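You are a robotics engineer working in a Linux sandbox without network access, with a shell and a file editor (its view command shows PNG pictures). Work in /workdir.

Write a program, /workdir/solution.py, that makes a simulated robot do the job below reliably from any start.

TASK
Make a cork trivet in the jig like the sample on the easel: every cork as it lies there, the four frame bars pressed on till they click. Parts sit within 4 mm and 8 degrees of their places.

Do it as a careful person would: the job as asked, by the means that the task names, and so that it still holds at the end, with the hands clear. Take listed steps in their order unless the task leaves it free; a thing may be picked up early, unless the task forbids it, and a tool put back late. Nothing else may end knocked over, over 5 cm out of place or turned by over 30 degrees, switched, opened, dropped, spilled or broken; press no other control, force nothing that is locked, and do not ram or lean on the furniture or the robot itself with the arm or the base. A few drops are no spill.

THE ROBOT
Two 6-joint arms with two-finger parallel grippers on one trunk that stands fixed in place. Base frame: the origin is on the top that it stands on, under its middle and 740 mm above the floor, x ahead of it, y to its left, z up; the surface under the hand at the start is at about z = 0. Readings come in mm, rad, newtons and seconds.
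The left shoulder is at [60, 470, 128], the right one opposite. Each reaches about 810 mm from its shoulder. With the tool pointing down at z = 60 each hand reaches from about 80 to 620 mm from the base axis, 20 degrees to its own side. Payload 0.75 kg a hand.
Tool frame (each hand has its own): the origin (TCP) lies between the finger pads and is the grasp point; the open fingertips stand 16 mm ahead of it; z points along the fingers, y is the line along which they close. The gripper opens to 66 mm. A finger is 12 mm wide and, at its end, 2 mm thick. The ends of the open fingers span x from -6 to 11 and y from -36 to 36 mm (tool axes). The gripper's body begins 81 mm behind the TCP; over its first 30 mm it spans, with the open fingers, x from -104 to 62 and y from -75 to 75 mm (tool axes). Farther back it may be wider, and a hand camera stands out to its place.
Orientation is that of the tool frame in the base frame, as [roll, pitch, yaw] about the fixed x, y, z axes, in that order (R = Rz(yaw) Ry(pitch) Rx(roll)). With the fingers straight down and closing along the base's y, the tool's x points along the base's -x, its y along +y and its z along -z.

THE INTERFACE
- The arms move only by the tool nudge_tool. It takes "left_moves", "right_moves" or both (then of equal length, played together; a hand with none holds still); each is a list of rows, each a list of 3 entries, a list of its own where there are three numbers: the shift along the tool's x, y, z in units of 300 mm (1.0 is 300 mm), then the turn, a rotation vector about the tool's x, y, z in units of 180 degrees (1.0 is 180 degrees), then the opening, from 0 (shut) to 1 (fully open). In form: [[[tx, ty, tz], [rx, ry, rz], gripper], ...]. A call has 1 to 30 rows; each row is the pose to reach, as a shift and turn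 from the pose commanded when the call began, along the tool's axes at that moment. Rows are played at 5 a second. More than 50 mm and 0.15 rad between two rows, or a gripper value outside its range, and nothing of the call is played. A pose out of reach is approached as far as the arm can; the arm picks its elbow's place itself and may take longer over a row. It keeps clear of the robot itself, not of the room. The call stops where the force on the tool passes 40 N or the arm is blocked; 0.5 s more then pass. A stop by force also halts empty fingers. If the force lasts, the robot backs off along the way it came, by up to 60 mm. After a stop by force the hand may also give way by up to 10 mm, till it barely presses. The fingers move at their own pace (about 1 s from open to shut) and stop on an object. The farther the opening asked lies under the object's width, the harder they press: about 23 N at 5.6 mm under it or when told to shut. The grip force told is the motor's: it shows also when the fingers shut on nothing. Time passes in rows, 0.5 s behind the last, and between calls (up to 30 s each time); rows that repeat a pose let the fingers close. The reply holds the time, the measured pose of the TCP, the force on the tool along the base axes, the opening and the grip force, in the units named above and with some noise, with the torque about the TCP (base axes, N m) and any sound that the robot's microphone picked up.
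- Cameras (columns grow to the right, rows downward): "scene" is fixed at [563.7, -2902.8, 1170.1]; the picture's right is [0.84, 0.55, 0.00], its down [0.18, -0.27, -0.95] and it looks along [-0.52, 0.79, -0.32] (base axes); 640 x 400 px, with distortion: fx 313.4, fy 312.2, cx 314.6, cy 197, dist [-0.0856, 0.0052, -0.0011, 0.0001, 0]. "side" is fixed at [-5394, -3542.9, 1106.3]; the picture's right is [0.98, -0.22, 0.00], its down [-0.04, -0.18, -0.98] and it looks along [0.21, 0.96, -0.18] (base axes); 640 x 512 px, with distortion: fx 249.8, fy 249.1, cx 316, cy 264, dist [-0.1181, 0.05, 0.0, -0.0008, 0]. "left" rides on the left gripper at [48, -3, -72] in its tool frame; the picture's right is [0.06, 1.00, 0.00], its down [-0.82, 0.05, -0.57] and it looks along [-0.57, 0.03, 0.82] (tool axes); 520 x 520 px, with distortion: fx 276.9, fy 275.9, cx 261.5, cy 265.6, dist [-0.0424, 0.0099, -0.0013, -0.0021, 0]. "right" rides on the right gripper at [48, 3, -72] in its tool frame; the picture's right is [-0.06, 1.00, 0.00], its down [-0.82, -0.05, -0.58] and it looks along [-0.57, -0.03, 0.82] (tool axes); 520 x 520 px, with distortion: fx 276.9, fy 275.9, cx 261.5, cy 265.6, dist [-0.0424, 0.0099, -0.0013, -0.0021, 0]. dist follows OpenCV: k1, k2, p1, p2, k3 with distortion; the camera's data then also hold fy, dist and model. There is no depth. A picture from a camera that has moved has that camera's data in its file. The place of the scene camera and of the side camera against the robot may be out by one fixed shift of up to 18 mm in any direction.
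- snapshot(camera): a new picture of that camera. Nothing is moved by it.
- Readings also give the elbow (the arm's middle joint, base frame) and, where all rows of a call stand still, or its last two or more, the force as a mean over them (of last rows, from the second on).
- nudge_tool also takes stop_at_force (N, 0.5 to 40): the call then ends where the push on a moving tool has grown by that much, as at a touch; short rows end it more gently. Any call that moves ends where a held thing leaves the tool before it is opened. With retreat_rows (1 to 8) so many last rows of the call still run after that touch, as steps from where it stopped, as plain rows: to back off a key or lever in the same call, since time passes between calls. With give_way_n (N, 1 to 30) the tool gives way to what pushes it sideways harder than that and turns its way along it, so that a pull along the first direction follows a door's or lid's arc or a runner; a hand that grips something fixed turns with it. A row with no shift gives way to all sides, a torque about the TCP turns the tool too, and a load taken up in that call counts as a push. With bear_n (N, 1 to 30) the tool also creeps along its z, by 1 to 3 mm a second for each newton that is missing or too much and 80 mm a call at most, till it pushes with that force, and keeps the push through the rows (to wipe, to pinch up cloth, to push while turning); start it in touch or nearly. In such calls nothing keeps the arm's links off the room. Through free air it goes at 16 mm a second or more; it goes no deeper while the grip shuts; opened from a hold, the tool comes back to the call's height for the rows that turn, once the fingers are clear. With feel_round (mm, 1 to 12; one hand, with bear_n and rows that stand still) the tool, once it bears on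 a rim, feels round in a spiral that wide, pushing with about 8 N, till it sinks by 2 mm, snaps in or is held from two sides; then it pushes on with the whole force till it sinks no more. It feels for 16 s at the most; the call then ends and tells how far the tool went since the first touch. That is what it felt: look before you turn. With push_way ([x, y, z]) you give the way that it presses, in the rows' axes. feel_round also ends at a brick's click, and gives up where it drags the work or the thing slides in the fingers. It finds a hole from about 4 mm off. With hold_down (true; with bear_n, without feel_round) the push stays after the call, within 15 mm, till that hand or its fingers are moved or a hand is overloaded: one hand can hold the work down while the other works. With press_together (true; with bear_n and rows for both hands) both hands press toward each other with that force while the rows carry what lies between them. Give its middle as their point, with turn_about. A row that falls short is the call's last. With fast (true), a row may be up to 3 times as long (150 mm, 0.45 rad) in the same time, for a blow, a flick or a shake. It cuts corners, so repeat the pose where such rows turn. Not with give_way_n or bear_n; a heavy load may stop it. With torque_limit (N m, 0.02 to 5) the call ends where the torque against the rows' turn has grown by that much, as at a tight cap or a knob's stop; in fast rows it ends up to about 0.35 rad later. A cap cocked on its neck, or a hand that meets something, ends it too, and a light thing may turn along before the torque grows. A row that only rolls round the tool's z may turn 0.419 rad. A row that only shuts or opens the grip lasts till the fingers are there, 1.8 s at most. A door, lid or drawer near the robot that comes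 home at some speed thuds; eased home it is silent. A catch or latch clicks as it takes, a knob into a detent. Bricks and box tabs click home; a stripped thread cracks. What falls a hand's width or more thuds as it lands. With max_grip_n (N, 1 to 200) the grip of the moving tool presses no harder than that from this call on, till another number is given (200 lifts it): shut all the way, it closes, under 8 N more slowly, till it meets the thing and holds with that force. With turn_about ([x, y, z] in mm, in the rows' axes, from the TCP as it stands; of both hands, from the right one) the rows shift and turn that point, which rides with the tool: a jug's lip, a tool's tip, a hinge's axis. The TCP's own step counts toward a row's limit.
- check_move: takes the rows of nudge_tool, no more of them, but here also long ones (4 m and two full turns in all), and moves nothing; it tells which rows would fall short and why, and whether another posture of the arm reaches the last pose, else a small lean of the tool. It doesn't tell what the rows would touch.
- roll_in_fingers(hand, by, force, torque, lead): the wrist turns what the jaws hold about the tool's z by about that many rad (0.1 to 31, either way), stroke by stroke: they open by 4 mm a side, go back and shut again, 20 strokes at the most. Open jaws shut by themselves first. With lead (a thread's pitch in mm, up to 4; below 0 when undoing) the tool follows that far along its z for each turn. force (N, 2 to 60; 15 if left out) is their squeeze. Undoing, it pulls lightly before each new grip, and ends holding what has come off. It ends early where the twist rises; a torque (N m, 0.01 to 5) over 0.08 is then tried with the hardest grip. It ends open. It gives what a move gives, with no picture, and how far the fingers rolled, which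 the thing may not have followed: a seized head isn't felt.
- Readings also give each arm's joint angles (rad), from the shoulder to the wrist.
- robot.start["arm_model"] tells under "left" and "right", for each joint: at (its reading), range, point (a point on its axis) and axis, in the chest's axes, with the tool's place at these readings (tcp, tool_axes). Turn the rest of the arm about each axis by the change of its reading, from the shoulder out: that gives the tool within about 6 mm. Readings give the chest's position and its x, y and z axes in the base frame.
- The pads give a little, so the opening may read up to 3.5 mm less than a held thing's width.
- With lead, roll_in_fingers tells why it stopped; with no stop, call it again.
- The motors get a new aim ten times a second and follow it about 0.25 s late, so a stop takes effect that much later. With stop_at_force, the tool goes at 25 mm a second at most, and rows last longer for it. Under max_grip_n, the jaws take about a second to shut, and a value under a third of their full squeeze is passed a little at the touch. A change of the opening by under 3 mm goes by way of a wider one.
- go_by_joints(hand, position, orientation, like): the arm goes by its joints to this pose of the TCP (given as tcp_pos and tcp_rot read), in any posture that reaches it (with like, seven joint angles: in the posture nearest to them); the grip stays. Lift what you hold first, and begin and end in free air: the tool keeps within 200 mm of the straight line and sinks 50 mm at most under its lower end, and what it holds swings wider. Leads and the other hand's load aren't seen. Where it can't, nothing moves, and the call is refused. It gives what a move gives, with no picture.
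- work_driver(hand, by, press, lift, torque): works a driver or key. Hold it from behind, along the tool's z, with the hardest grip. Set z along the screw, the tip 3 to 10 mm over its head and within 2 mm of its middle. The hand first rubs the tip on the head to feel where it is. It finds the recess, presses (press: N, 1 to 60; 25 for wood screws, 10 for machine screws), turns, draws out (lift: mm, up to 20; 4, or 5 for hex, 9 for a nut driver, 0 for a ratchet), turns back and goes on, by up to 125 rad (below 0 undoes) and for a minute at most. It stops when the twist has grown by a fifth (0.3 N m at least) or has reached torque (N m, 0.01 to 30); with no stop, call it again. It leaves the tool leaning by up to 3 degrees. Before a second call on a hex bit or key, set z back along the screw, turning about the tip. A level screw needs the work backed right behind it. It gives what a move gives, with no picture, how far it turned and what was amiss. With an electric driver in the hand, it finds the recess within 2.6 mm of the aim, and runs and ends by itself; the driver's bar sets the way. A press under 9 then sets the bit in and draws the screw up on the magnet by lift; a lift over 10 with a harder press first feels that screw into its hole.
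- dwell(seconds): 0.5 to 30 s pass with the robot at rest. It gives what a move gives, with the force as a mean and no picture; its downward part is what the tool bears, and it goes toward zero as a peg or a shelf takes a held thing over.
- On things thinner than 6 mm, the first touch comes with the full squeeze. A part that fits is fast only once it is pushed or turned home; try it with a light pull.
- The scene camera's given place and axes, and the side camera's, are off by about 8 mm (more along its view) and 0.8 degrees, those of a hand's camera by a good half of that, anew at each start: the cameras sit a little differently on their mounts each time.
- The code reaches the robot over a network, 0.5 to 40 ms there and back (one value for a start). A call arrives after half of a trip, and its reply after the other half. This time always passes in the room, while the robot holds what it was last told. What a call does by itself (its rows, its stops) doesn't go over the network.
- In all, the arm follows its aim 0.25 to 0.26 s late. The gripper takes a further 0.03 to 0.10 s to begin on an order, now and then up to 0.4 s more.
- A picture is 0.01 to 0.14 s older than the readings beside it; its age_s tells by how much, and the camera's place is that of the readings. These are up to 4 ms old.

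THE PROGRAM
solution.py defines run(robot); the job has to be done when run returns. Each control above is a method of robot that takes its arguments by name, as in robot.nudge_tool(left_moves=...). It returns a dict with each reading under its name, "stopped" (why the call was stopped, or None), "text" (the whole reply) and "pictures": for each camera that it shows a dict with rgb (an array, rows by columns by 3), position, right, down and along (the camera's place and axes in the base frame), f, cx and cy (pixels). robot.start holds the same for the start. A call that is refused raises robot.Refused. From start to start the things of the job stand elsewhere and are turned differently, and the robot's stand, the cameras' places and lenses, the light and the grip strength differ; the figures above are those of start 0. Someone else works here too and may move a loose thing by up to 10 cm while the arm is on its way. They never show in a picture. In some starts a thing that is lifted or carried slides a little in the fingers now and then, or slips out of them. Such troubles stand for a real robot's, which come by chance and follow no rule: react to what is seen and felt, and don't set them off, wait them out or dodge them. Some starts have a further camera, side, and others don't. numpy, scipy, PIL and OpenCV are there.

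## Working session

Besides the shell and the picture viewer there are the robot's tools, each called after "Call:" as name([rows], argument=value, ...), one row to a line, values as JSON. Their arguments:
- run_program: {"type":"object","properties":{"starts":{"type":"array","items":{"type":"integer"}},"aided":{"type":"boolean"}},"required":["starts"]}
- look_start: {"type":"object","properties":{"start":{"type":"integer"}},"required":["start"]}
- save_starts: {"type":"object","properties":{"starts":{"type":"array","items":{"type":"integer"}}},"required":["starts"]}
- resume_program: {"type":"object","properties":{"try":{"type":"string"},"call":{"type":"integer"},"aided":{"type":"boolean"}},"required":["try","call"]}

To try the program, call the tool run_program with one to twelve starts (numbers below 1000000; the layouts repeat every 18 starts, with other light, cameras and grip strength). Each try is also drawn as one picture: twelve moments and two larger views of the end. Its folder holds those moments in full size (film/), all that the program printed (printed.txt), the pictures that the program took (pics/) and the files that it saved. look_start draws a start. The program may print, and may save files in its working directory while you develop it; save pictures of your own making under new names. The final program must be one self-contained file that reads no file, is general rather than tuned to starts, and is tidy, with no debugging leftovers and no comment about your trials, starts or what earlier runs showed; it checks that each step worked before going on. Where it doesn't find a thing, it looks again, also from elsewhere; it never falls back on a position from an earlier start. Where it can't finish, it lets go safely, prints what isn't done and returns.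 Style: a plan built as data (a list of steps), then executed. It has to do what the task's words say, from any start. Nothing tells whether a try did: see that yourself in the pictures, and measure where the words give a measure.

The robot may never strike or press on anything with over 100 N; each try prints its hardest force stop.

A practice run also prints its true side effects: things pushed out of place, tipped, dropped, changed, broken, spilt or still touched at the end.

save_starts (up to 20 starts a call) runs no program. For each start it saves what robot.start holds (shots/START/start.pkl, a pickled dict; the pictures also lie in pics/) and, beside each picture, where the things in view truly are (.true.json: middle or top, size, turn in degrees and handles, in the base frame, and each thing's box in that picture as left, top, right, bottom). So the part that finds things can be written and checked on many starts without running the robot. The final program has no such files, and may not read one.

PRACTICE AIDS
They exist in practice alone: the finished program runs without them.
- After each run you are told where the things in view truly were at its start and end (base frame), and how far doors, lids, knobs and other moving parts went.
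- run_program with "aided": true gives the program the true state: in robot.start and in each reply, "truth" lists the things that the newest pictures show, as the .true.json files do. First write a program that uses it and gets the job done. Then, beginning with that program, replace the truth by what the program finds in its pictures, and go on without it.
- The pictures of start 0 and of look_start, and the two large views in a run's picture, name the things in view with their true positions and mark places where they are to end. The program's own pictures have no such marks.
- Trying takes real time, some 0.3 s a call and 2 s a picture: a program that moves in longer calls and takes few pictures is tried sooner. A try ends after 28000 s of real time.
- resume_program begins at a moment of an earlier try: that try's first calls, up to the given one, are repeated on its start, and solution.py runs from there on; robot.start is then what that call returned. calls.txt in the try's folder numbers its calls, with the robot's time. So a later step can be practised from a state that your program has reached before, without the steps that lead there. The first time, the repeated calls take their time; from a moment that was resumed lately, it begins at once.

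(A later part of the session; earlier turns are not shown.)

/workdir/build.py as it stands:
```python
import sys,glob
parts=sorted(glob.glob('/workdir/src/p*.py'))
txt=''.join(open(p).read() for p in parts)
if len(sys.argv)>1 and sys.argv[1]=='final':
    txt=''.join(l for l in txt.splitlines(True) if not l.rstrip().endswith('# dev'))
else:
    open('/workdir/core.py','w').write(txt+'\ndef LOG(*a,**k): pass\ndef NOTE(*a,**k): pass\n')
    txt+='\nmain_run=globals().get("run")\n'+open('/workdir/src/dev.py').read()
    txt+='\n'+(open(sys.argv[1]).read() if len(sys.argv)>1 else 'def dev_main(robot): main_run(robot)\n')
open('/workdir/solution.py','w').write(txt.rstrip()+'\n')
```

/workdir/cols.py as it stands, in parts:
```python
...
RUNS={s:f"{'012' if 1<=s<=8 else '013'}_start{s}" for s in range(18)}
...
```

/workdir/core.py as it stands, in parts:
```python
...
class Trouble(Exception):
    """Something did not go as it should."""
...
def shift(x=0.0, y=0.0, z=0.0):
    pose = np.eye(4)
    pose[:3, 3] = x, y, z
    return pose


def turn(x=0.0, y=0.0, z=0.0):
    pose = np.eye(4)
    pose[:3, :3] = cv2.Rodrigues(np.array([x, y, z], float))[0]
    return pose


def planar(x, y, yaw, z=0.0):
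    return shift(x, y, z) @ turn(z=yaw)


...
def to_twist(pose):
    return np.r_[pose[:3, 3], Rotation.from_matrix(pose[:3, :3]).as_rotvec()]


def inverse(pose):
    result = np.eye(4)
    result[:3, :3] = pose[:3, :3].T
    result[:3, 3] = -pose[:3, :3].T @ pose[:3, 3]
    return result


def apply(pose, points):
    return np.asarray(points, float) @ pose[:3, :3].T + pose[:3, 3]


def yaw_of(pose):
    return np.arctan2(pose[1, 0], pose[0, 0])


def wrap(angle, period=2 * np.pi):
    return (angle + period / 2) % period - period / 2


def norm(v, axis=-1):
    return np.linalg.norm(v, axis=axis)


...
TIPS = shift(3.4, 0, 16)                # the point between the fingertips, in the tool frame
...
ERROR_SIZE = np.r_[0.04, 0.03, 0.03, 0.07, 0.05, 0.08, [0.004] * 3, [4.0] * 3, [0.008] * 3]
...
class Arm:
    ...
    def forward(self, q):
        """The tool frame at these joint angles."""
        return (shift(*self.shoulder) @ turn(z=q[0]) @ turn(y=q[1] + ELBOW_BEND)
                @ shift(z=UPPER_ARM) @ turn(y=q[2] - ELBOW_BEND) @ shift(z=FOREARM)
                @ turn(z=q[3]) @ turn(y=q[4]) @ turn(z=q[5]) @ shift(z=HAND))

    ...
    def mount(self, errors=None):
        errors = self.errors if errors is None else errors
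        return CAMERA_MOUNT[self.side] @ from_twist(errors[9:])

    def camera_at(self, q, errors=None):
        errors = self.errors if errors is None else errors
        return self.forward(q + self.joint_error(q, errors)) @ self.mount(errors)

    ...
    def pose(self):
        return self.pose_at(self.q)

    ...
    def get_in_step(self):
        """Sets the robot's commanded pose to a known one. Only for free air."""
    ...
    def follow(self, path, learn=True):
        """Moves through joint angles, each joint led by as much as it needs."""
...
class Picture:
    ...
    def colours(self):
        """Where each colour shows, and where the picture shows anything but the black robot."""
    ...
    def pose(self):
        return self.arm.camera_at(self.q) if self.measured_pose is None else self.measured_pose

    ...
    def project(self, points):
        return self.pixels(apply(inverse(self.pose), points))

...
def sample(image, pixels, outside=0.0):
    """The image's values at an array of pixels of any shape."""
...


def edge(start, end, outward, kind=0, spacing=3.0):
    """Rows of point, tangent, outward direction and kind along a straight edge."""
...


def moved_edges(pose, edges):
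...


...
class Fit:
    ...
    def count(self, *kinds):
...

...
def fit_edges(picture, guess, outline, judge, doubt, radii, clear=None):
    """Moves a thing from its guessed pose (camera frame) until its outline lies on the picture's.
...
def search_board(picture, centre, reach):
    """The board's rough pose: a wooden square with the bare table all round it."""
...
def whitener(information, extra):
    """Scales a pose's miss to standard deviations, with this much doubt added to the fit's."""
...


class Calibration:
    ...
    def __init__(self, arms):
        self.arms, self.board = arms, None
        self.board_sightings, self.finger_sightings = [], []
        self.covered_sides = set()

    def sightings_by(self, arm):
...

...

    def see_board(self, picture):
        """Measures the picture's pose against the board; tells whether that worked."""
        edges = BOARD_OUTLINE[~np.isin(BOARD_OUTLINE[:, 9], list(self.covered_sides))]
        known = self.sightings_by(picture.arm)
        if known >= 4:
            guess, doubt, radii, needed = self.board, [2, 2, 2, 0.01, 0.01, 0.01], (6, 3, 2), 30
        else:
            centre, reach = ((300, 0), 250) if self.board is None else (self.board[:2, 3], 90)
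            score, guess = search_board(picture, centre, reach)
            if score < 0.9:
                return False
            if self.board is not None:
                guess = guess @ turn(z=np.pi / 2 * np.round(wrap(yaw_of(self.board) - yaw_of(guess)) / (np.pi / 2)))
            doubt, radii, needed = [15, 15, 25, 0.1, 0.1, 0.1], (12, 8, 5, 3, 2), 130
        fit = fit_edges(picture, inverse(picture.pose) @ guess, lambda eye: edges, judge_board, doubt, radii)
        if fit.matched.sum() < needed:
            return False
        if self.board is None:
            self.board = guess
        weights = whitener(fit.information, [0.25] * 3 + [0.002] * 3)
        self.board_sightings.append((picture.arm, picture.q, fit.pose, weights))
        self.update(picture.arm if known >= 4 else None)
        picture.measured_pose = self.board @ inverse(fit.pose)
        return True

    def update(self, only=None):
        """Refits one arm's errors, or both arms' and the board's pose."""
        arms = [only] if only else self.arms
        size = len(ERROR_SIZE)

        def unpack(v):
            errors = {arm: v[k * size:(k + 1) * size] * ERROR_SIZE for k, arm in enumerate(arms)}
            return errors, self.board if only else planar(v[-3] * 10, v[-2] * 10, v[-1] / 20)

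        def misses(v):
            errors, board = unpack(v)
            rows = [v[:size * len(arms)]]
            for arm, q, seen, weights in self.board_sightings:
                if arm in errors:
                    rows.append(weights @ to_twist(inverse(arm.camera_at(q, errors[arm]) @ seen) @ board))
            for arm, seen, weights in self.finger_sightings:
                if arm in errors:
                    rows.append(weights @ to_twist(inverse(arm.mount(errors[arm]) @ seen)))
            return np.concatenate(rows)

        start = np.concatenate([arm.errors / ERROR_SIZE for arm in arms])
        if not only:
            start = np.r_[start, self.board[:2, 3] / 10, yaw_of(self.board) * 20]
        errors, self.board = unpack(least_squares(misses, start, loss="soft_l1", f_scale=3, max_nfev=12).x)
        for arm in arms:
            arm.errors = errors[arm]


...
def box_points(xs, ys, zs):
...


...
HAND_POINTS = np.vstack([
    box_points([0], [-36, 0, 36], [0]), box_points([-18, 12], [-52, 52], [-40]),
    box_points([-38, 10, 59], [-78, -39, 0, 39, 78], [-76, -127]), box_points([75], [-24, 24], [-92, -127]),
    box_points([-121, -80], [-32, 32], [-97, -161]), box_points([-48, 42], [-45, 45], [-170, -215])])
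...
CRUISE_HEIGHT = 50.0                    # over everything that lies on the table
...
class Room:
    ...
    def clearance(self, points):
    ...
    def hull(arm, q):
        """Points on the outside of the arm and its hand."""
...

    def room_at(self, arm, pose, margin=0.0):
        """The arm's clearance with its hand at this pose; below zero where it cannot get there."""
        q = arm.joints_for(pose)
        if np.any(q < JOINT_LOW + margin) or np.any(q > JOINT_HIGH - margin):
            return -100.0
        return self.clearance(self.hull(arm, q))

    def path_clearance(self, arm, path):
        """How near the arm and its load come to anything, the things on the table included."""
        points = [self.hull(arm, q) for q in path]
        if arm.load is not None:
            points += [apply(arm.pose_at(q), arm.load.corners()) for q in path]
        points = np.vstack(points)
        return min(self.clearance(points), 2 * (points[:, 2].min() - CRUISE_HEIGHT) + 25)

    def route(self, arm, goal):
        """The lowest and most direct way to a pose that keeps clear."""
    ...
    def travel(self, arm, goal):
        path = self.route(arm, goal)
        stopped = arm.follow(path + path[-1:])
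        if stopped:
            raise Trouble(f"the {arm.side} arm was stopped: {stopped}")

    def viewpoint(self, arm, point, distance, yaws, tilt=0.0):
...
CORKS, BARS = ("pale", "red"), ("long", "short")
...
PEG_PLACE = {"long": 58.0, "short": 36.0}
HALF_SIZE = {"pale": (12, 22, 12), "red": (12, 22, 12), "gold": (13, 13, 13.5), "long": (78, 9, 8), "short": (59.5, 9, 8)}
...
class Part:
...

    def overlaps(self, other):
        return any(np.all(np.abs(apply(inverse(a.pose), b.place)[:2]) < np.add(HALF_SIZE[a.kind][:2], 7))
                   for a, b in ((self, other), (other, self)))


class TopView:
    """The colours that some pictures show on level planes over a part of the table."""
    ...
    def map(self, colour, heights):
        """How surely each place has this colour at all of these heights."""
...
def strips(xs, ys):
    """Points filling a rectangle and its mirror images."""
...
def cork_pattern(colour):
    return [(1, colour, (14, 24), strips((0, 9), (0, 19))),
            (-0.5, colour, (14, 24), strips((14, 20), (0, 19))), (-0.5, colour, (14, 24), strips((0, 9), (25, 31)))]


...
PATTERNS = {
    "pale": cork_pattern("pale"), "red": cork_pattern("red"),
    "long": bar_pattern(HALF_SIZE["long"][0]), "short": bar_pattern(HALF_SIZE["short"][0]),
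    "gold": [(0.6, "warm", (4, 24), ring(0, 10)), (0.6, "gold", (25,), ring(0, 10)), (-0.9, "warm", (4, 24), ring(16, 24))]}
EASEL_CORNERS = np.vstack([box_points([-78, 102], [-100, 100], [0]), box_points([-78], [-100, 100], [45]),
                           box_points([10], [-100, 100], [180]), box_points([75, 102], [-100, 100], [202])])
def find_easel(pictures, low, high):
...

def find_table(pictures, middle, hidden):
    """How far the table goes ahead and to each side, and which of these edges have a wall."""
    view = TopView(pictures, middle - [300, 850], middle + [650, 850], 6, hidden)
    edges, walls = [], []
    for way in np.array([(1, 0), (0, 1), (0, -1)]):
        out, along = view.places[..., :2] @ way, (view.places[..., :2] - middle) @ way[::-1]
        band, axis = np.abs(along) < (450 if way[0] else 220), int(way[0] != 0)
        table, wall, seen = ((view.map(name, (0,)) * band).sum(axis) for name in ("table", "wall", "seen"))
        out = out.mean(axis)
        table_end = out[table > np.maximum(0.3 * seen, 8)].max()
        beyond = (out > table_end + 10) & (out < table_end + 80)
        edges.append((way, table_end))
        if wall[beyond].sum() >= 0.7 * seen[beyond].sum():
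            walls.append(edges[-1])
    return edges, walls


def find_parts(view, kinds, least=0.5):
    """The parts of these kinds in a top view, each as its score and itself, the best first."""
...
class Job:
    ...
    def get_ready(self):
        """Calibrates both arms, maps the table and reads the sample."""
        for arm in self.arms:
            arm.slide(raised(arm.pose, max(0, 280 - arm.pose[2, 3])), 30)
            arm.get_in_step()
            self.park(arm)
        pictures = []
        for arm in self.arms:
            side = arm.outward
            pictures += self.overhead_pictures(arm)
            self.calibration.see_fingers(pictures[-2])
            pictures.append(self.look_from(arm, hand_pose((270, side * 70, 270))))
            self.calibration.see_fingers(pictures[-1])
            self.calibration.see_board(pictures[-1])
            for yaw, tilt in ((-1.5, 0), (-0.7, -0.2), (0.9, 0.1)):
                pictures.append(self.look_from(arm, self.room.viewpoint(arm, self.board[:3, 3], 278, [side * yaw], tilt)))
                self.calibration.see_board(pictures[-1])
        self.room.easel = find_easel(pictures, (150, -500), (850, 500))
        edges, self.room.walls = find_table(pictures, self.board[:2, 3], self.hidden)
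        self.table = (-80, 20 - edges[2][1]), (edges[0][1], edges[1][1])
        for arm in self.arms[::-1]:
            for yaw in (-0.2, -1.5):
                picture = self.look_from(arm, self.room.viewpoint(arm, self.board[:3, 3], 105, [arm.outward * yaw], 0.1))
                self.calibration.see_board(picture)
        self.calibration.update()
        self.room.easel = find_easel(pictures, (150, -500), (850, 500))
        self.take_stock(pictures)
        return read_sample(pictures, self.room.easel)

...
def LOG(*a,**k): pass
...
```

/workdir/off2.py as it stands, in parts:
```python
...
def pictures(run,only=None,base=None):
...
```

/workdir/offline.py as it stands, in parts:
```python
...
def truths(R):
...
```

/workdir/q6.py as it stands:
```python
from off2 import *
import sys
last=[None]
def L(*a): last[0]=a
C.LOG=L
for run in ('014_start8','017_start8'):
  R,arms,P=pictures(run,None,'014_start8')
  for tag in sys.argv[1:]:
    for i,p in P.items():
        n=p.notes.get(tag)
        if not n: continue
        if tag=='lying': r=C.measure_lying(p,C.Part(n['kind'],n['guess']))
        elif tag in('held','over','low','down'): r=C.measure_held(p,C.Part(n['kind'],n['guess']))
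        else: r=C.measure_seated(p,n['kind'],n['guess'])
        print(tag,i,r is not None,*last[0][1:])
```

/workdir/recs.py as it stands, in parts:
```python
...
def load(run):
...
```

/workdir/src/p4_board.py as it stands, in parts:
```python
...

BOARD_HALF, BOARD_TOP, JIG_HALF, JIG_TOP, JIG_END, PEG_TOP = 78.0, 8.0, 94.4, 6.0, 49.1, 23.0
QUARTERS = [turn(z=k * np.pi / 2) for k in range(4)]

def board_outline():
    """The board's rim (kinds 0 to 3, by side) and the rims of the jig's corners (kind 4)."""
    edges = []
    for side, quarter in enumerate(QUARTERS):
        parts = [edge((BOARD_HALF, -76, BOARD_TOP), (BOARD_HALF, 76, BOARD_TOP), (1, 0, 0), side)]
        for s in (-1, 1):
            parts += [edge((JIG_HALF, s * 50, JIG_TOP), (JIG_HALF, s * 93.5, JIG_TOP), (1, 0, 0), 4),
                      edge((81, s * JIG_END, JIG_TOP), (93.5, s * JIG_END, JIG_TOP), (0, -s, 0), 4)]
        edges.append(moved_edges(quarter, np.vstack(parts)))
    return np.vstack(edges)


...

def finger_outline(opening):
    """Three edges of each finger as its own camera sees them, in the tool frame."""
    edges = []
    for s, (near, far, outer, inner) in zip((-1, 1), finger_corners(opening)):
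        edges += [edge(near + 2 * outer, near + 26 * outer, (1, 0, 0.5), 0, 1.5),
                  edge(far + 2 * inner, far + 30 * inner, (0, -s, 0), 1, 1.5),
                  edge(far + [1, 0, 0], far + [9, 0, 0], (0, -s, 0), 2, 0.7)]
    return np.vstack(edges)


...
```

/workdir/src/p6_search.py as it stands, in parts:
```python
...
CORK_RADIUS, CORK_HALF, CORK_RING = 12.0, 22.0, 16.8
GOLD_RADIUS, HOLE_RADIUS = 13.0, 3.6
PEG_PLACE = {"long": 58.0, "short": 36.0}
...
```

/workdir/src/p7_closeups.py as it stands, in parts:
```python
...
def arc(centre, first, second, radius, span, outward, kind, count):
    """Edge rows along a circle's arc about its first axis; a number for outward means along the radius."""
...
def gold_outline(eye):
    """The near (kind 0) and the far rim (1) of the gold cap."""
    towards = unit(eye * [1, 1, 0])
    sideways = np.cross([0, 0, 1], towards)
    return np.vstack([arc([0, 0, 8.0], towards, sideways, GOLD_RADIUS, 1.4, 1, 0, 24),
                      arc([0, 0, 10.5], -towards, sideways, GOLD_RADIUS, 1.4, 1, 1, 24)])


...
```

View /workdir/v/a.png

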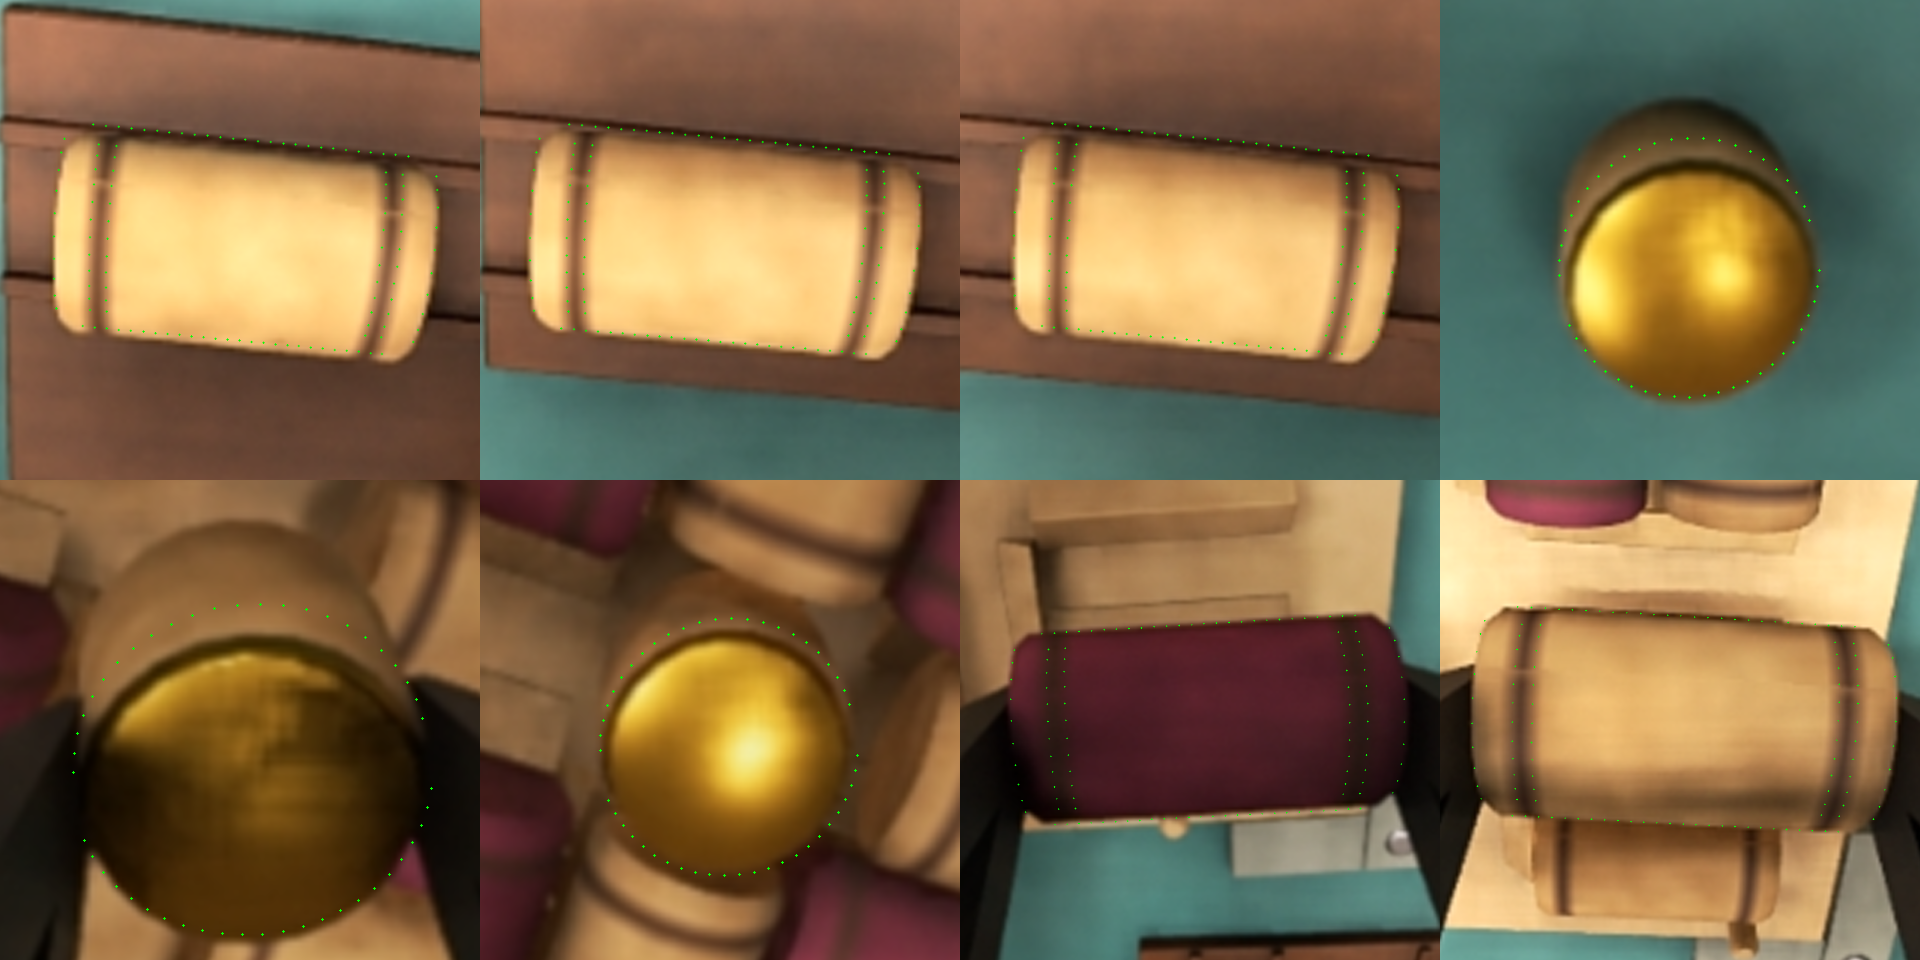

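```bash
cd /workdir; python3 - <<'E'
def sub(path,old,new,count=1):
    s=open(path).read(); assert old in s,(path,old[:60]); open(path,'w').write(s.replace(old,new,count))
sub('src/p7_closeups.py','''    return np.vstack([arc([0, 0, 8.0], towards, sideways, GOLD_RADIUS, 1.4, 1, 0, 24),
                      arc([0, 0, 10.5], -towards, sideways, GOLD_RADIUS, 1.4, 1, 1, 24)])''','''    return np.vstack([arc([0, 0, 11.5], s * towards, sideways, CAP_RADIUS, 1.45, 1, k, 24) for k, s in enumerate((1, -1))])''')
sub('src/p6_search.py','GOLD_RADIUS, HOLE_RADIUS = 13.0, 3.6','CAP_RADIUS, HOLE_RADIUS = 12.2, 3.6')
p='src/p4_board.py'; s=open(p).read()
a=s.index('def board_outline'); b=s.index('def finger_outline')
s=s[:a]+'''def board_outline(eye, framed=(), jig=True):
    """The board's rim (kind 0), or the frame bars' on the sides that have one (1), and the jig's corners (2)."""
    edges = []
    for side, quarter in enumerate(QUARTERS):
        rim = edge((BOARD_HALF, -76, BOARD_TOP), (BOARD_HALF, 76, BOARD_TOP), (1, 0, 0))
        points = apply(quarter, rim[:, :3])
        for k in framed:
            out, along, _ = apply(inverse(QUARTERS[k]), points).T
            rim[(out > 60) & (np.abs(along) < (60 if k % 2 else 79)), 2::7] = BAR_TOP, 1
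        if eye @ quarter[:3, 0] > BOARD_HALF:           # from outside, the foot of the side shows
            rim[:, 2], rim[:, 9] = np.where(np.abs(rim[:, 1]) < JIG_END, 0, JIG_TOP), 0
        corners = [edge(*ends, 2) for s in (-1, 1) for ends in (
            [(JIG_HALF, s * 50, JIG_TOP), (JIG_HALF, s * 93.5, JIG_TOP), (1, 0, 0)],
            [(81, s * JIG_END, JIG_TOP), (93.5, s * JIG_END, JIG_TOP), (0, -s, 0)])]
        edges.append(moved_edges(quarter, np.vstack([rim] + corners * jig)))
    return np.vstack(edges)


def judge_board(inside, outside, step, kinds):
    red, green, blue = np.moveaxis(inside, -1, 0)
    wood = ((blue < 0.95 * red) & (green > np.where(kinds, 0.45, 0.68) * red) & (green < 1.08 * red)
            & (outside[..., 2] > 0.7 * outside[..., 0]) & (outside[..., 1] > 0.85 * outside[..., 0]))
    steel = (blue > 0.72 * red) & (green < 1.3 * red) & (outside[..., 1] / outside[..., 0] > 1.2 * green / red)
    change = 2 * step / (inside + outside)
    strength = np.where(kinds < 2, change[..., 2] - change[..., 0], -step[..., 0] / red)
    return strength, np.where(kinds < 2, wood, steel) & (outside[..., 1] > 0.25 * green) & (strength > 0.1)


'''+s[b:]
s=s.replace('BOARD_HALF, BOARD_TOP, JIG_HALF, JIG_TOP, JIG_END, PEG_TOP = 78.0, 8.0, 94.4, 6.0, 49.1, 23.0','BOARD_HALF, BOARD_TOP, BAR_TOP, JIG_HALF, JIG_TOP, JIG_END = 78.0, 8.0, 24.0, 94.4, 6.0, 49.1')
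open(p,'w').write(s)
E
python3 build.py; python3 q6.py lying over placed | grep gold
cat > q8.py <<'E'
from off2 import *
from functools import partial
for run in ('014_start8','017_start8'):
  R,arms,P=pictures(run,None,'014_start8')
  for i,p in P.items():
    for tag,n in p.notes.items():
      if tag in('over','low','placed','done'):
        out=[]; g=C.inverse(p.pose)@n['board']; fr=[3] if run[:3]=='017' and i>=71 else []
        for jig in (True,False):
            f=C.fit_edges(p,g,partial(C.board_outline,framed=fr,jig=jig),C.judge_board,[2,2,2,.01,.01,.01],(6,3,2))
            tip=C.apply(C.inverse(p.arm.mount())@C.TIPS,[0,0,30])
            d=C.apply(C.inverse(f.pose),tip)-C.apply(C.inverse(g),tip)
            out+=[[f.count(k) for k in range(3)],d,round(np.degrees(C.yaw_of(C.inverse(g)@f.pose)),2)]
        print(i,tag,*out)
E
python3 q8.py
```

```text
lying 321 True gold 1 [0.88 1.  ] [-0.23 -1.07  0.79  0.   -0.   -0.  ]
over 329 True gold 1 [1. 1.] [-0.05 -0.79  1.88  0.   -0.   -0.  ]
placed 337 True gold 1 [1. 1.] [-0.03 -1.06  0.41  0.    0.   -0.  ]
53 over [67, 0, 23] [ 0.99 -0.6  -0.31] 0.04 [67, 0, 0] [ 1.33 -0.89 -0.21] 0.08
60 low [70, 0, 26] [ 0.96 -0.65 -0.45] 0.02 [70, 0, 0] [ 0.82 -0.83 -0.25] 0.09
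66 placed [89, 0, 38] [ 1.46  0.46 -0.96] 0.29 [88, 0, 0] [ 1.42  0.41 -0.86] 0.2
76 over [73, 0, 32] [ 0.03  1.19 -0.88] 0.11 [72, 0, 0] [ 0.08  1.26 -0.82] 0.1
83 low [69, 0, 24] [ 0.02  1.03 -1.14] -0.05 [70, 0, 0] [ 0.07  1.04 -1.04] 0.0
89 placed [99, 0, 44] [-0.07  1.27 -1.04] -0.02 [102, 0, 0] [-0.04  1.48 -1.07] 0.02
101 over [116, 0, 32] [-0.49  0.98 -0.41] 0.12 [116, 0, 0] [-0.48  0.83 -0.87] -0.02
108 low [97, 0, 26] [-0.8   0.86  0.05] -0.03 [98, 0, 0] [-0.81  0.86 -0.61] -0.01
114 placed [136, 0, 52] [-0.81  1.31 -0.42] 0.15 [142, 0, 0] [-0.78  1.09 -0.96] -0.05
123 over [109, 0, 35] [-1.09  0.14 -0.7 ] 0.04 [122, 0, 0] [-1.29 -0.04 -1.07] 0.14
129 low [88, 0, 35] [-1.04  0.26 -0.69] -0.06 [99, 0, 0] [-1.32  0.23 -1.04] -0.06
135 placed [134, 0, 54] [-1.17  0.36 -0.89] 0.01 [146, 0, 0] [-1.28  0.21 -1.24] 0.04
146 over [40, 0, 24] [ 0.09  0.57 -1.27] 0.45 [39, 0, 0] [-0.63  0.48 -0.67] 0.05
150 low [22, 0, 15] [ 0.04 -0.16 -0.84] 0.36 [23, 0, 0] [ 0.39 -0.25  0.09] 0.1
156 placed [58, 0, 41] [ 0.26  0.21 -1.68] 0.42 [63, 0, 0] [-0.01  0.39 -1.34] -0.06
165 over [108, 0, 65] [-0.31 -0.85 -0.44] -0.06 [123, 0, 0] [-0.19 -0.5  -1.14] 0.03
168 low [90, 0, 54] [-0.43 -0.69 -0.15] -0.27 [102, 0, 0] [-0.19 -0.49 -0.38] -0.09
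174 placed [115, 0, 79] [-0.47 -0.72 -0.65] -0.08 [119, 0, 0] [-0.55 -0.52 -0.83] -0.12
183 over [91, 0, 63] [ 0.22 -0.16 -0.58] -0.01 [103, 0, 0] [ 0.2  -0.03 -1.14] -0.14
187 low [78, 0, 61] [ 0.22 -0.53 -0.25] -0.16 [95, 0, 0] [ 0.18  0.07 -0.67] -0.07
193 placed [116, 0, 77] [ 0.34  0.07 -0.93] 0.01 [119, 0, 0] [ 0.4   0.08 -0.92] -0.13
204 over [43, 0, 35] [-0.1  -0.35 -0.72] -0.25 [52, 0, 0] [-0.47 -0.51 -0.89] 0.03
211 low [34, 0, 11] [-0.51 -0.11  0.07] 0.09 [35, 0, 0] [-0.4  -0.27 -0.3 ] 0.28
217 placed [64, 0, 50] [-0.25 -0.06 -0.56] -0.11 [73, 0, 0] [-0.07 -0.68 -1.33] 0.06
227 over [58, 0, 35] [-0.03 -0.44 -0.85] -0.03 [67, 0, 0] [ 0.71  0.4  -1.02] 0.24
233 low [51, 0, 28] [ 0.46 -1.4  -0.63] -0.07 [60, 0, 0] [ 1.07 -0.76 -0.62] 0.56
239 placed [72, 0, 44] [ 0.08 -0.49 -1.13] -0.01 [84, 0, 0] [ 0.86  0.18 -1.18] 0.18
249 over [65, 0, 26] [-0.02 -0.68 -0.46] -0.09 [62, 0, 0] [-0.13 -0.3  -0.48] 0.05
254 low [44, 0, 21] [-0.2  -0.86 -0.6 ] -0.18 [42, 0, 0] [-0.19 -0.46 -0.34] 0.0
260 placed [83, 0, 40] [ 0.29 -0.76 -0.26] -0.07 [86, 0, 0] [ 0.17 -0.64 -0.44] -0.07
273 over [88, 0, 21] [-0.08  0.33 -0.17] -0.13 [88, 0, 0] [-0.19  0.35 -0.24] -0.07
278 low [57, 0, 26] [-0.37  0.41 -0.15] -0.3 [58, 0, 0] [-0.52  0.29 -0.69] -0.02
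284 placed [102, 0, 37] [-0.21  0.37 -0.44] -0.2 [101, 0, 0] [-0.43  0.26 -0.76] -0.03
303 over [71, 0, 17] [-0.59  0.29 -0.45] -0.12 [70, 0, 0] [-0.38  0.06 -0.44] -0.09
312 low [39, 0, 12] [-0.35 -0.03 -0.44] -0.05 [39, 0, 0] [-0.32 -0.04 -0.48] -0.09
318 placed [99, 0, 50] [-0.22  0.05 -0.87] -0.04 [100, 0, 0] [ 0.29  1.1  -1.5 ] -0.13
329 over [115, 0, 50] [-0.64  0.71 -0.81] 0.08 [119, 0, 0] [-0.62  0.65 -0.81] 0.11
331 low [102, 0, 31] [-0.55  0.3   0.35] 0.11 [102, 0, 0] [-0.44  0.39  0.3 ] 0.02
337 placed [124, 0, 64] [-0.73  1.01 -0.55] -0.06 [129, 0, 0] [-1.17  0.98 -0.51] 0.06
61 over [55, 0, 36] [-0.64 -0.11  1.54] -0.08 [60, 0, 0] [-0.84 -0.21 -0.28] 0.09
64 low [26, 0, 35] [ 0.87 -0.45 -0.42] 0.14 [35, 0, 0] [ 0.88  0.68 -0.32] 0.15
71 placed [40, 40, 37] [ 1.21 -1.11 -1.55] 0.17 [40, 39, 0] [ 1.39 -0.86  0.37] 0.05
89 done [54, 39, 46] [0.86 0.45 0.27] -0.11 [54, 40, 0] [ 1.03  0.34 -0.26] -0.14
111 over [28, 28, 45] [-0.45  1.6  -0.84] -0.11 [26, 28, 0] [ 0.07  1.79 -0.96] -0.28
116 low [20, 22, 44] [-0.25  0.92 -0.33] -0.13 [23, 22, 0] [ 0.28  1.07 -0.58] -0.28
123 placed [44, 30, 47] [-0.22  0.72  0.77] -0.19 [45, 30, 0] [ 0.2   0.52 -0.53] -0.19
141 done [55, 0, 34] [-1.17  0.52 -1.28] -0.11 [58, 0, 0] [-1.12  0.61 -1.23] 0.11
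154 over [34, 30, 47] [ 0.51 -2.91  0.43] 0.14 [42, 1, 0] [ 0.58 -2.18 -0.56] -0.58
162 low [18, 25, 42] [ 0.33 -1.71 -0.35] 0.2 [26, 24, 0] [ 0.77 -1.72 -1.74] 0.04
174 placed [67, 31, 63] [ 0.56 -1.29 -0.14] 0.08 [74, 31, 0] [ 0.7  -1.54 -1.18] -0.03
190 done [64, 0, 45] [-0.8  -0.73 -0.67] -0.18 [67, 0, 0] [-1.05 -0.93 -1.63] -0.2
```

```bash
cd /workdir; cat t5.py t2.py cols.py | cut -c1-200; python3 - <<'E'
import cols
from offline import *
for s,run in sorted(cols.RUNS.items()) if isinstance(cols.RUNS,dict) else enumerate(cols.RUNS):
    R=load(run); print(run,[(t['centre'][:2],t['yaw']) for t in truths(R) if 'board' in t['name']][:1],end='; ')
E
```

```text
from offline import *
from core import *
from cols import RUNS
import time,sys
def free_spots(kind,view,room):
    free=(view.map('table',(0,))>0.6).astype(np.uint8); dist=cv2.distanceTransform(free,cv2.DIST_L2,3)*view.step
    out=[]; hx,hy,_=HALF_SIZE[kind]
    for x in range(60,520,24):
        for y in range(-400,401,24):
            for yaw in np.radians([0,45,90,135]):
                pose=planar(x,y,yaw,HALF_SIZE[kind][2])
                pts=apply(pose,box_points(np.linspace(-hx,hx,5),[-hy,hy],[0]))
                if sample(dist,((pts[:,:2]-view.places[0,0,:2])/view.step)[:,::-1]).min()>24: out.append(pose)
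    return out
for s in (map(int,sys.argv[1:]) if sys.argv[1:] else RUNS):
    run=RUNS[s]
    R,arms,cal,P=pictures(run); t0=time.time()
    pics=[P[n[0]] for n in R['notes'][:-1] if n[2] in('survey','board')]
    B=cal.board[:2,3]; room=Room(list(arms.values()))
    room.easel=E=find_easel(pics,(150,-500),(850,500))
    edges,room.walls=find_table(pics,B,apply(E,EASEL_CORNERS))
    V=TopView(pics,(-80,-edges[2][1]+20),(edges[0][1],edges[1][1]),3,apply(E,EASEL_CORNERS)); out=''
    H=[h[1] for h in find_parts(V,PATTERNS,0.52) if np.abs(apply(inverse(cal.board),h[1].place)[:2]).max()>90]
    pl=Planner(room)
    steps=[('red' if k%3==1 else 'pale',g) for k,g in enumerate(GROOVES)]+[('gold',GOLD_PLACE)]+[(BARS[k%2],b) for k,b in enumerate(BAR_PLACES)]
    for kind,g in steps:
        part=[p for p in H if p.kind==kind][0]; H.remove(part); t=time.time()
        m=pl.direct(part,cal.board@g,True)
        if m is None or m.cost>=2:
            m=pl.first_move(part,cal.board@g,free_spots(kind,V,room))
        if m is None: out+=f' {kind[0]}NONE{part.place[:2].round()}'
        else: out+=f" {kind[0]}{m.arm.side[0].upper()}{m.cost:.1f}"+('' if m.final else f'>({m.goal[0,3]:.0f},{m.goal[1,3]:.0f})')
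    print(s,B.round(),out,round(time.time()-t0,1),flush=True)
from offline import *
from core import *
from cols import RUNS
import time,sys
for s,run in RUNS.items():
    R,arms,cal,P=pictures(run); T=truths(R); t0=time.time()
    pics=[P[n[0]] for n in R['notes'][:-1] if n[2] in('survey','board')]
    B=cal.board[:2,3]
    E=find_easel(pics,(150,-500),(850,500))
    edges,walls=find_table(pics,B,apply(E,EASEL_CORNERS))
    V=TopView(pics,(-80,-edges[2][1]+20),(edges[0][1],edges[1][1]),3,apply(E,EASEL_CORNERS)); out=''
    H=[h for h in find_parts(V,PATTERNS,0.46) if np.abs(apply(inverse(cal.board),h[1].place)[:2]).max()>90]
    for k in PATTERNS:
        tt=[np.array(t['centre'][:2]) for t in T if t['name'].startswith(k)]
        out+=f' {k}:'+' '.join(f"{h[0]*100:.0f}"+('' if tt and min(norm(h[1].place[:2]-c) for c in tt)<12 else '*') for h in H if h[1].kind==k)
    print(s,len(walls),out,round(time.time()-t0,1))
from offline import *
from core import *
RUNS={s:f"{'012' if 1<=s<=8 else '013'}_start{s}" for s in range(18)}
if __name__=='__main__':
  D=[]
  for s,run in RUNS.items():
    R,arms,cal,P=pictures(run); T=truths(R)
    for h in arms:
        ps=[p for p in P.values() if p.arm is arms[h]]
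        px=np.vstack([p.rgb[:195:4,::4].reshape(-1,3) for p in ps]); m=(px[:,1]>1.2*px[:,0])&(px[:,2]>0.8*px[:,1])&(px[:,1]>45)
        tab=np.median(px[m],0); 
        out={}
        for p in ps:
            for t in T:
                c=np.array(t['centre'],float); n=t['name']
                if n=='sample trivet': continue
                if n=='trivet board': c=np.r_[cal.board[:2,3],8]
                if 'bar' in n: c[2]=16
                if 'gold' in n: c[2]=27
                u=p.project(c)
                if 10<u[0]<510 and 10<u[1]<190 and norm(c-p.pose[:3,3])<520: out.setdefault(n,[]).append(sample(p.rgb,u[None])[0])
        print(s,h,'table',tab.round(),' '.join(f"{n[:6]}{np.median(v,0).astype(int)}" for n,v in sorted(out.items())))
013_start0 [([320.0, -50.0], -90.0)]; 012_start1 []; 012_start2 []; 012_start3 []; 012_start4 [([320.0, 50.0], -90.0)]; 012_start5 []; 012_start6 []; 012_start7 []; 012_start8 [([270.0, 0.0], -90.0)]; 013_start9 [([320.0, 50.0], -90.0)]; 013_start10 [([320.0, -50.0], -90.0)]; 013_start11 [([320.0, -50.0], -90.0)]; 013_start12 [([220.0, 0.0], -90.0)]; 013_start13 [([320.0, 50.0], -90.0)]; 013_start14 [([320.0, 0.0], -90.0)]; 013_start15 []; 013_start16 [([320.0, 100.0], -90.0)]; 013_start17 []; 
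```

```bash
cd /workdir; python3 - <<'E'
def sub(path,old,new,count=1):
    s=open(path).read(); assert old in s,(path,old[:60]); open(path,'w').write(s.replace(old,new,count))
p='src/p4_board.py'
sub(p,'''def board_outline(eye, framed=(), jig=True):
    """The board's rim (kind 0), or the frame bars' on the sides that have one (1), and the jig's corners (2)."""
    edges = []
    for side, quarter in enumerate(QUARTERS):
        rim = edge((BOARD_HALF, -76, BOARD_TOP), (BOARD_HALF, 76, BOARD_TOP), (1, 0, 0))
        points = apply(quarter, rim[:, :3])
        for k in framed:
            out, along, _ = apply(inverse(QUARTERS[k]), points).T
            rim[(out > 60) & (np.abs(along) < (60 if k % 2 else 79)), 2::7] = BAR_TOP, 1
''','''def board_outline(eye, bars=(), jig=True):
    """The board's rim (kind 0), or that of the frame bars on it (1), and the jig's corners (2)."""
    edges = []
    for quarter in QUARTERS:
        rim = edge((BOARD_HALF, -76, BOARD_TOP), (BOARD_HALF, 76, BOARD_TOP), (1, 0, 0))
        for bar in bars:
            rim[bar.covers(apply(quarter, rim[:, :3]), 0.5), 2::7] = BAR_TOP, 1
''')
s=open(p).read()
a=s.index('    def see_board'); b=s.index('    def update')
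s=s[:a]+'''    def see_board(self, picture):
        """Measures the picture's pose against the empty board and the jig; tells whether that worked."""
        if self.sightings_by(picture.arm) >= 4:
            guess, doubt, radii, needed = self.board, [2, 2, 2, 0.01, 0.01, 0.01], (6, 3, 2), 60
        else:
            centre, reach = ((300, 0), 250) if self.board is None else (self.board[:2, 3], 90)
            score, guess = search_board(picture, centre, reach)
            if score < 0.9:
                return False
            if self.board is not None:
                guess = guess @ turn(z=np.pi / 2 * np.round(wrap(yaw_of(self.board) - yaw_of(guess)) / (np.pi / 2)))
            doubt, radii, needed = [15, 15, 25, 0.1, 0.1, 0.1], (12, 8, 5, 3, 2), 130
        fit = fit_edges(picture, inverse(picture.pose) @ guess, board_outline, judge_board, doubt, radii)
        LOG("see board", fit.matched.sum(), to_twist(inverse(guess) @ picture.pose @ fit.pose))  # dev
        if fit.matched.sum() < needed:
            return False
        if self.board is None:
            self.board = guess
        self.board_sightings.append((picture.arm, picture.q, fit.pose, whitener(fit.information, [0.25] * 3 + [0.002] * 3)))
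        self.update()
        picture.measured_pose = self.board @ inverse(fit.pose)
        return True

    def board_in(self, picture, bars):
        """The board's pose as a close picture shows it: it has some play in the jig."""
        outline = partial(board_outline, bars=bars, jig=False)
        fit = fit_edges(picture, inverse(picture.pose) @ self.board, outline, judge_board,
                        [2, 2, 1.2, 0.006, 0.006, 0.008], (9, 4, 2))
        LOG("  board", fit.count(0), fit.count(1), to_twist(inverse(self.board) @ picture.pose @ fit.pose))  # dev
        if fit.matched.sum() < 15:
            return self.board
        return picture.pose @ fit.pose

'''+s[b:]
a=s.index('    def update')
s=s[:a]+'''    def update(self):
        """Refits both arms' errors and the board's pose."""
        def unpack(v):
            errors = dict(zip(self.arms, v[:-3].reshape(2, -1) * ERROR_SIZE))
            return errors, planar(v[-3] * 10, v[-2] * 10, v[-1] / 20)

        def misses(v):
            errors, board = unpack(v)
            rows = [weights @ to_twist(inverse(arm.camera_at(q, errors[arm]) @ seen) @ board)
                    for arm, q, seen, weights in self.board_sightings]
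            rows += [weights @ to_twist(inverse(arm.mount(errors[arm]) @ seen))
                     for arm, seen, weights in self.finger_sightings]
            return np.concatenate(rows + [v[:-3]])

        start = np.concatenate([arm.errors / ERROR_SIZE for arm in self.arms]
                               + [self.board[:2, 3] / 10, [yaw_of(self.board) * 20]])
        errors, self.board = unpack(least_squares(misses, start, loss="soft_l1", f_scale=3, max_nfev=12).x)
        for arm in self.arms:
            arm.errors = errors[arm]


'''
s=s.replace("        self.covered_sides = set()\n","")
open(p,'w').write(s)

p='src/p6_search.py'
sub(p,'''    def overlaps(self, other):
        return any(np.all(np.abs(apply(inverse(a.pose), b.place)[:2]) < np.add(HALF_SIZE[a.kind][:2], 7))
                   for a, b in ((self, other), (other, self)))
''','''    def covers(self, points, margin):
        return np.all(np.abs(apply(inverse(self.pose), points)[..., :2]) < np.add(HALF_SIZE[self.kind][:2], margin), -1)

    def overlaps(self, other):
        return self.covers(other.place, 7) or other.covers(self.place, 7)
''')
sub(p,'''    return [(1, colour, (14, 24), strips((0, 9), (0, 19))),
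            (-0.5, colour, (14, 24), strips((14, 20), (0, 19))), (-0.5, colour, (14, 24), strips((0, 9), (25, 31)))]''',
'''    return [(1, colour, (11, 21), strips((0, 9), (0, 19))),
            (-0.5, colour, (11, 21), strips((14, 20), (0, 19))), (-0.5, colour, (11, 21), strips((0, 9), (25, 31)))]''')
sub(p,'''def find_table(''','''def read_pegs(pictures, board):
    """The kind of bar for each side of the board: the pegs of a long one stand farther apart."""
    choices, votes = [BARS * 2, BARS[::-1] * 2], np.zeros(2)
    for picture in pictures:
        blue = np.log(picture.rgb[..., 2] + 20)
        busy = norm(np.dstack(np.gradient(blue))) * picture.colours["seen"] * picture.colours["warm"]
        for k, kinds in enumerate(choices):
            pegs = [apply(board @ place @ shift(s * PEG_PLACE[kind]), box_points(*[range(-3, 4)] * 3))
                    for kind, place in zip(kinds, BAR_PLACES) for s in (-1, 1)]
            votes[k] += sample(busy, picture.project(pegs)).sum()
    LOG("pegs", votes)  # dev
    return choices[votes.argmax()]


def find_table(''')

p='src/p5_room.py'
sub(p,'''        return self.clearance(self.hull(arm, q))

''','''        return min(self.clearance(self.hull(arm, q)), self.guard(arm, q))

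    @staticmethod
    def guard(arm, q):
        """How far the hand is from where the robot, going by its readings, holds it off the arm's foot."""
        points = apply(arm.forward(q) @ TIPS, HAND_POINTS)
        return np.maximum(norm(points[:, :2] - arm.shoulder[:2]) - 92, points[:, 2] - 180).min()

''')
sub(p,'''        return min(self.clearance(points), 2 * (points[:, 2].min() - CRUISE_HEIGHT) + 25)''',
'''        return min(self.clearance(points), 2 * (points[:, 2].min() - CRUISE_HEIGHT) + 25, *(self.guard(arm, q) for q in path))''')
sub(p,'''        path = self.route(arm, goal)
        stopped = arm.follow(path + path[-1:])
        if stopped:
            raise Trouble(f"the {arm.side} arm was stopped: {stopped}")
''','''        arm.get_in_step()
        path = self.route(arm, goal)
        arm.follow(path + path[-1:])
''')
E
python3 build.py; cat > t6.py <<'E'
# detector, peg and calibration regression on the 18 survey recordings; caches the scene for planner tests
from offline import *
from core import *
from cols import RUNS
import time,sys,core
S={}
for s,run in RUNS.items():
    R,arms,cal,P=pictures(run); T=truths(R); t0=time.time()
    pics=[P[n[0]] for n in R['notes'][:-1] if n[2] in('survey','board')]
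    B=cal.board[:2,3]
    E=find_easel(pics,(150,-500),(850,500))
    edges,walls=find_table(pics,B,apply(E,EASEL_CORNERS))
    V=TopView(pics,(-80,-edges[2][1]+20),(edges[0][1],edges[1][1]),3,apply(E,EASEL_CORNERS)); out=''
    H=[h for h in find_parts(V,PATTERNS,0.36) if np.abs(apply(inverse(cal.board),h[1].place)[:2]).max()>88]
    for k in PATTERNS:
        tt=[np.array(t['centre'][:2]) for t in T if t['name'].startswith(k)]
        out+=f' {k}:'+' '.join(f"{h[0]*100:.0f}"+('' if tt and min(norm(h[1].place[:2]-c) for c in tt)<12 else '*') for h in H if h[1].kind==k)
    low=[p for p in P.values() if p.pose[2,3]<260 and norm(p.pose[:2,3]-B)<200]
    v=[]; core.LOG=lambda *a:v.append(a[1]); read_pegs(low,cal.board)
    n=[fit_edges(p,inverse(p.pose)@cal.board,board_outline,judge_board,[15,15,25,.1,.1,.1],(12,8,5,3,2)).matched.sum() for p in [P[n[0]] for n in R['notes'][:-1] if n[2]=='board']]
    print(s,out,'pegs',len(low),(v[0][0]/v[0][1]).round(2),'minfit',min(n),flush=True)
    S[s]=dict(start=R['start'],errors=[a.errors for a in arms.values()],board=cal.board,easel=E,walls=walls,table=V.map('table',(0,)),places=V.places,parts=[(h[0],h[1].kind,h[1].pose) for h in H])
pickle.dump(S,open('scenes.pkl','wb'))
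E
python3 t6.py
```

```text
0  pale:79 77 76 76 76 76 75 74 red:86 86 84 84 long:79 74 44* 40* 40* 40* 40* 40* 40* 40* 39* 39* 39* 39* 39* 38* 38* 37* 37* 37* 36* 36* short:82 78 40* 39* 37* gold:101 pegs 4 9.67 minfit 293
1  pale:83 78 76 76 75 65 64 63 red:88 86 86 85 long:83 83 46* 40* 40* 40* 39* 39* 39* 39* 39* 39* 39* 39* 38* 37* 37* 37* 37* 36* 36* short:83 68* 39* 39* 39* 38* 38* 37* 36* gold:89 pegs 4 11.25 minfit 258
2  pale:79 78 77 76 75 74 74 73 red:87 86 86 86 long:85 81 40* 39* 39* 39* 39* 39* 39* 39* 39* 39* 38* 38* 38* 37* 37* 37* short:75* 71 40* 40* 38* 37* gold:83 pegs 4 12.11 minfit 179
3  pale:82 81 81 80 79 79 78 78 red:88 87 87 87 long:82 82 41* 40* 40* 40* 40* 39* 39* 39* 38* 38* 38* 38* 38* 37* short:78* 75 39* 39* 37* 37* gold:81 pegs 4 8.76 minfit 133
4  pale:78 77 76 76* 76* 75 74 72* red:86 86 84 84 long:85 78 40* 39* 39* 39* 39* 39* 39* 39* 39* 38* 38* 38* 38* 37* 37* 37* 37* 36* short:74 72 39* 36* gold:88 37* pegs 4 8.01 minfit 270
5  pale:76 76 74 73 73 71 70 69 red:87 85 85 84 long:85 79 40* 40* 40* 40* 40* 39* 39* 39* 39* 39* 39* 38* 38* 37* 37* 37* 37* 36* short:80 80 46* 41* 39* 39* 39* 37* gold:102 pegs 4 10.22 minfit 278
6  pale:83 78 78 78 78 75 74 67 red:86 85 84 83 long:82 82 45* 41* 41* 40* 40* 40* 39* 39* 39* 39* 39* 38* 38* 38* 36* short:86 83* 41* 41* 40* 39* 39* 36* gold:107 pegs 4 8.62 minfit 272
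7  pale:84 78 78 77 75 71 70 69 red:87 87 86 85 long:86 70 40* 40* 40* 39* 39* 39* 39* 39* 39* 38* 38* 37* 36* 36* short:81* 72 41* 39* 38* 38* 36* gold:94 pegs 4 7.71 minfit 243
8  pale:80 79 78 78 78 77 75 73 red:85 85 83 83 long:78 77 44* 41* 41* 40* 40* 40* 40* 40* 39* 39* 39* 39* 39* 39* 38* 38* 36* 36* 36* short:84 78 39* 37* gold:86 pegs 4 13.08 minfit 216
9  pale:84 83 82 82 80 80 79 78 red:84 83 83 82 long:87 86 41* 41* 41* 40* 40* 40* 40* 40* 39* 39* 39* 38* 38* 37* 36* 36* 36* 36* short:81 81 40* 39* 37* 36* 36* gold:98 pegs 4 6.79 minfit 269
10  pale:84 82 79 78 78 77 77 76 red:87 86 85 84 long:86 83 40* 40* 40* 40* 40* 40* 39* 39* 39* 39* 39* 39* 39* 38* 37* 37* short:81 77 41* 40* 40* 39* 39* 39* 38* gold:95 37* pegs 4 10.95 minfit 288
11  pale:84 83 79 79 79 79 78 77 red:85 84 84 83 long:84 84 43* 40* 40* 40* 40* 40* 39* 39* 39* 39* 38* 37* short:78 73 40* 39* gold:96 pegs 4 11.8 minfit 250
12  pale:82 82 82 81 81 80 79 78 red:87 85 83 82 long:87 82 43* 41* 40* 40* 40* 40* 39* 39* 39* 39* 39* 39* 38* 37* 37* 36* 36* short:79 74 40* 38* 38* 37* 37* gold:90 39* pegs 4 11.06 minfit 180
13  pale:84 83 83 82 79 79 78 77 red:84 84 82 81 long:83 77 41* 41* 41* 41* 41* 40* 40* 40* 39* 39* 38* 38* 38* 37* 37* 37* short:87 84 41* 41* 40* 40* 38* 38* gold:101 41* pegs 4 7.75 minfit 286
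14  pale:81 81 81 79 77 75 75 74 red:85 85 85 84 long:83 73 41* 40* 39* 39* 39* 39* 39* 39* 39* 39* 39* 38* 38* 38* 38* 37* short:75 71 39* 37* gold:89 39* pegs 4 9.78 minfit 241
15  pale:81 78* 77 77 76 73* 71 70 red:85 85 84 84 long:80 76 41* 41* 41* 40* 40* 40* 40* 40* 40* 40* 40* 39* 39* 38* 38* 38* 37* 36* 36* short:87 84 41* 40* 40* 39* 37* 36* gold:103 39* pegs 4 9.2 minfit 266
16  pale:81 77 76 75 74 73 71 66 red:87 87 87 87 long:83 73 41* 40* 40* 40* 40* 40* 40* 40* 39* 39* 39* 38* 38* 38* 37* 37* short:83 79 39* 39* 38* 38* 37* 36* gold:91 37* pegs 4 8.37 minfit 247
17  pale:81 80 78 78 77 76 76 75 red:88 88 87 86 long:84 66 41* 40* 40* 40* 40* 40* 40* 39* 39* 39* 39* 38* 38* 38* 38* 38* 38* 38* 36* short:85* 76 40* gold:92 pegs 4 8.79 minfit 298
```

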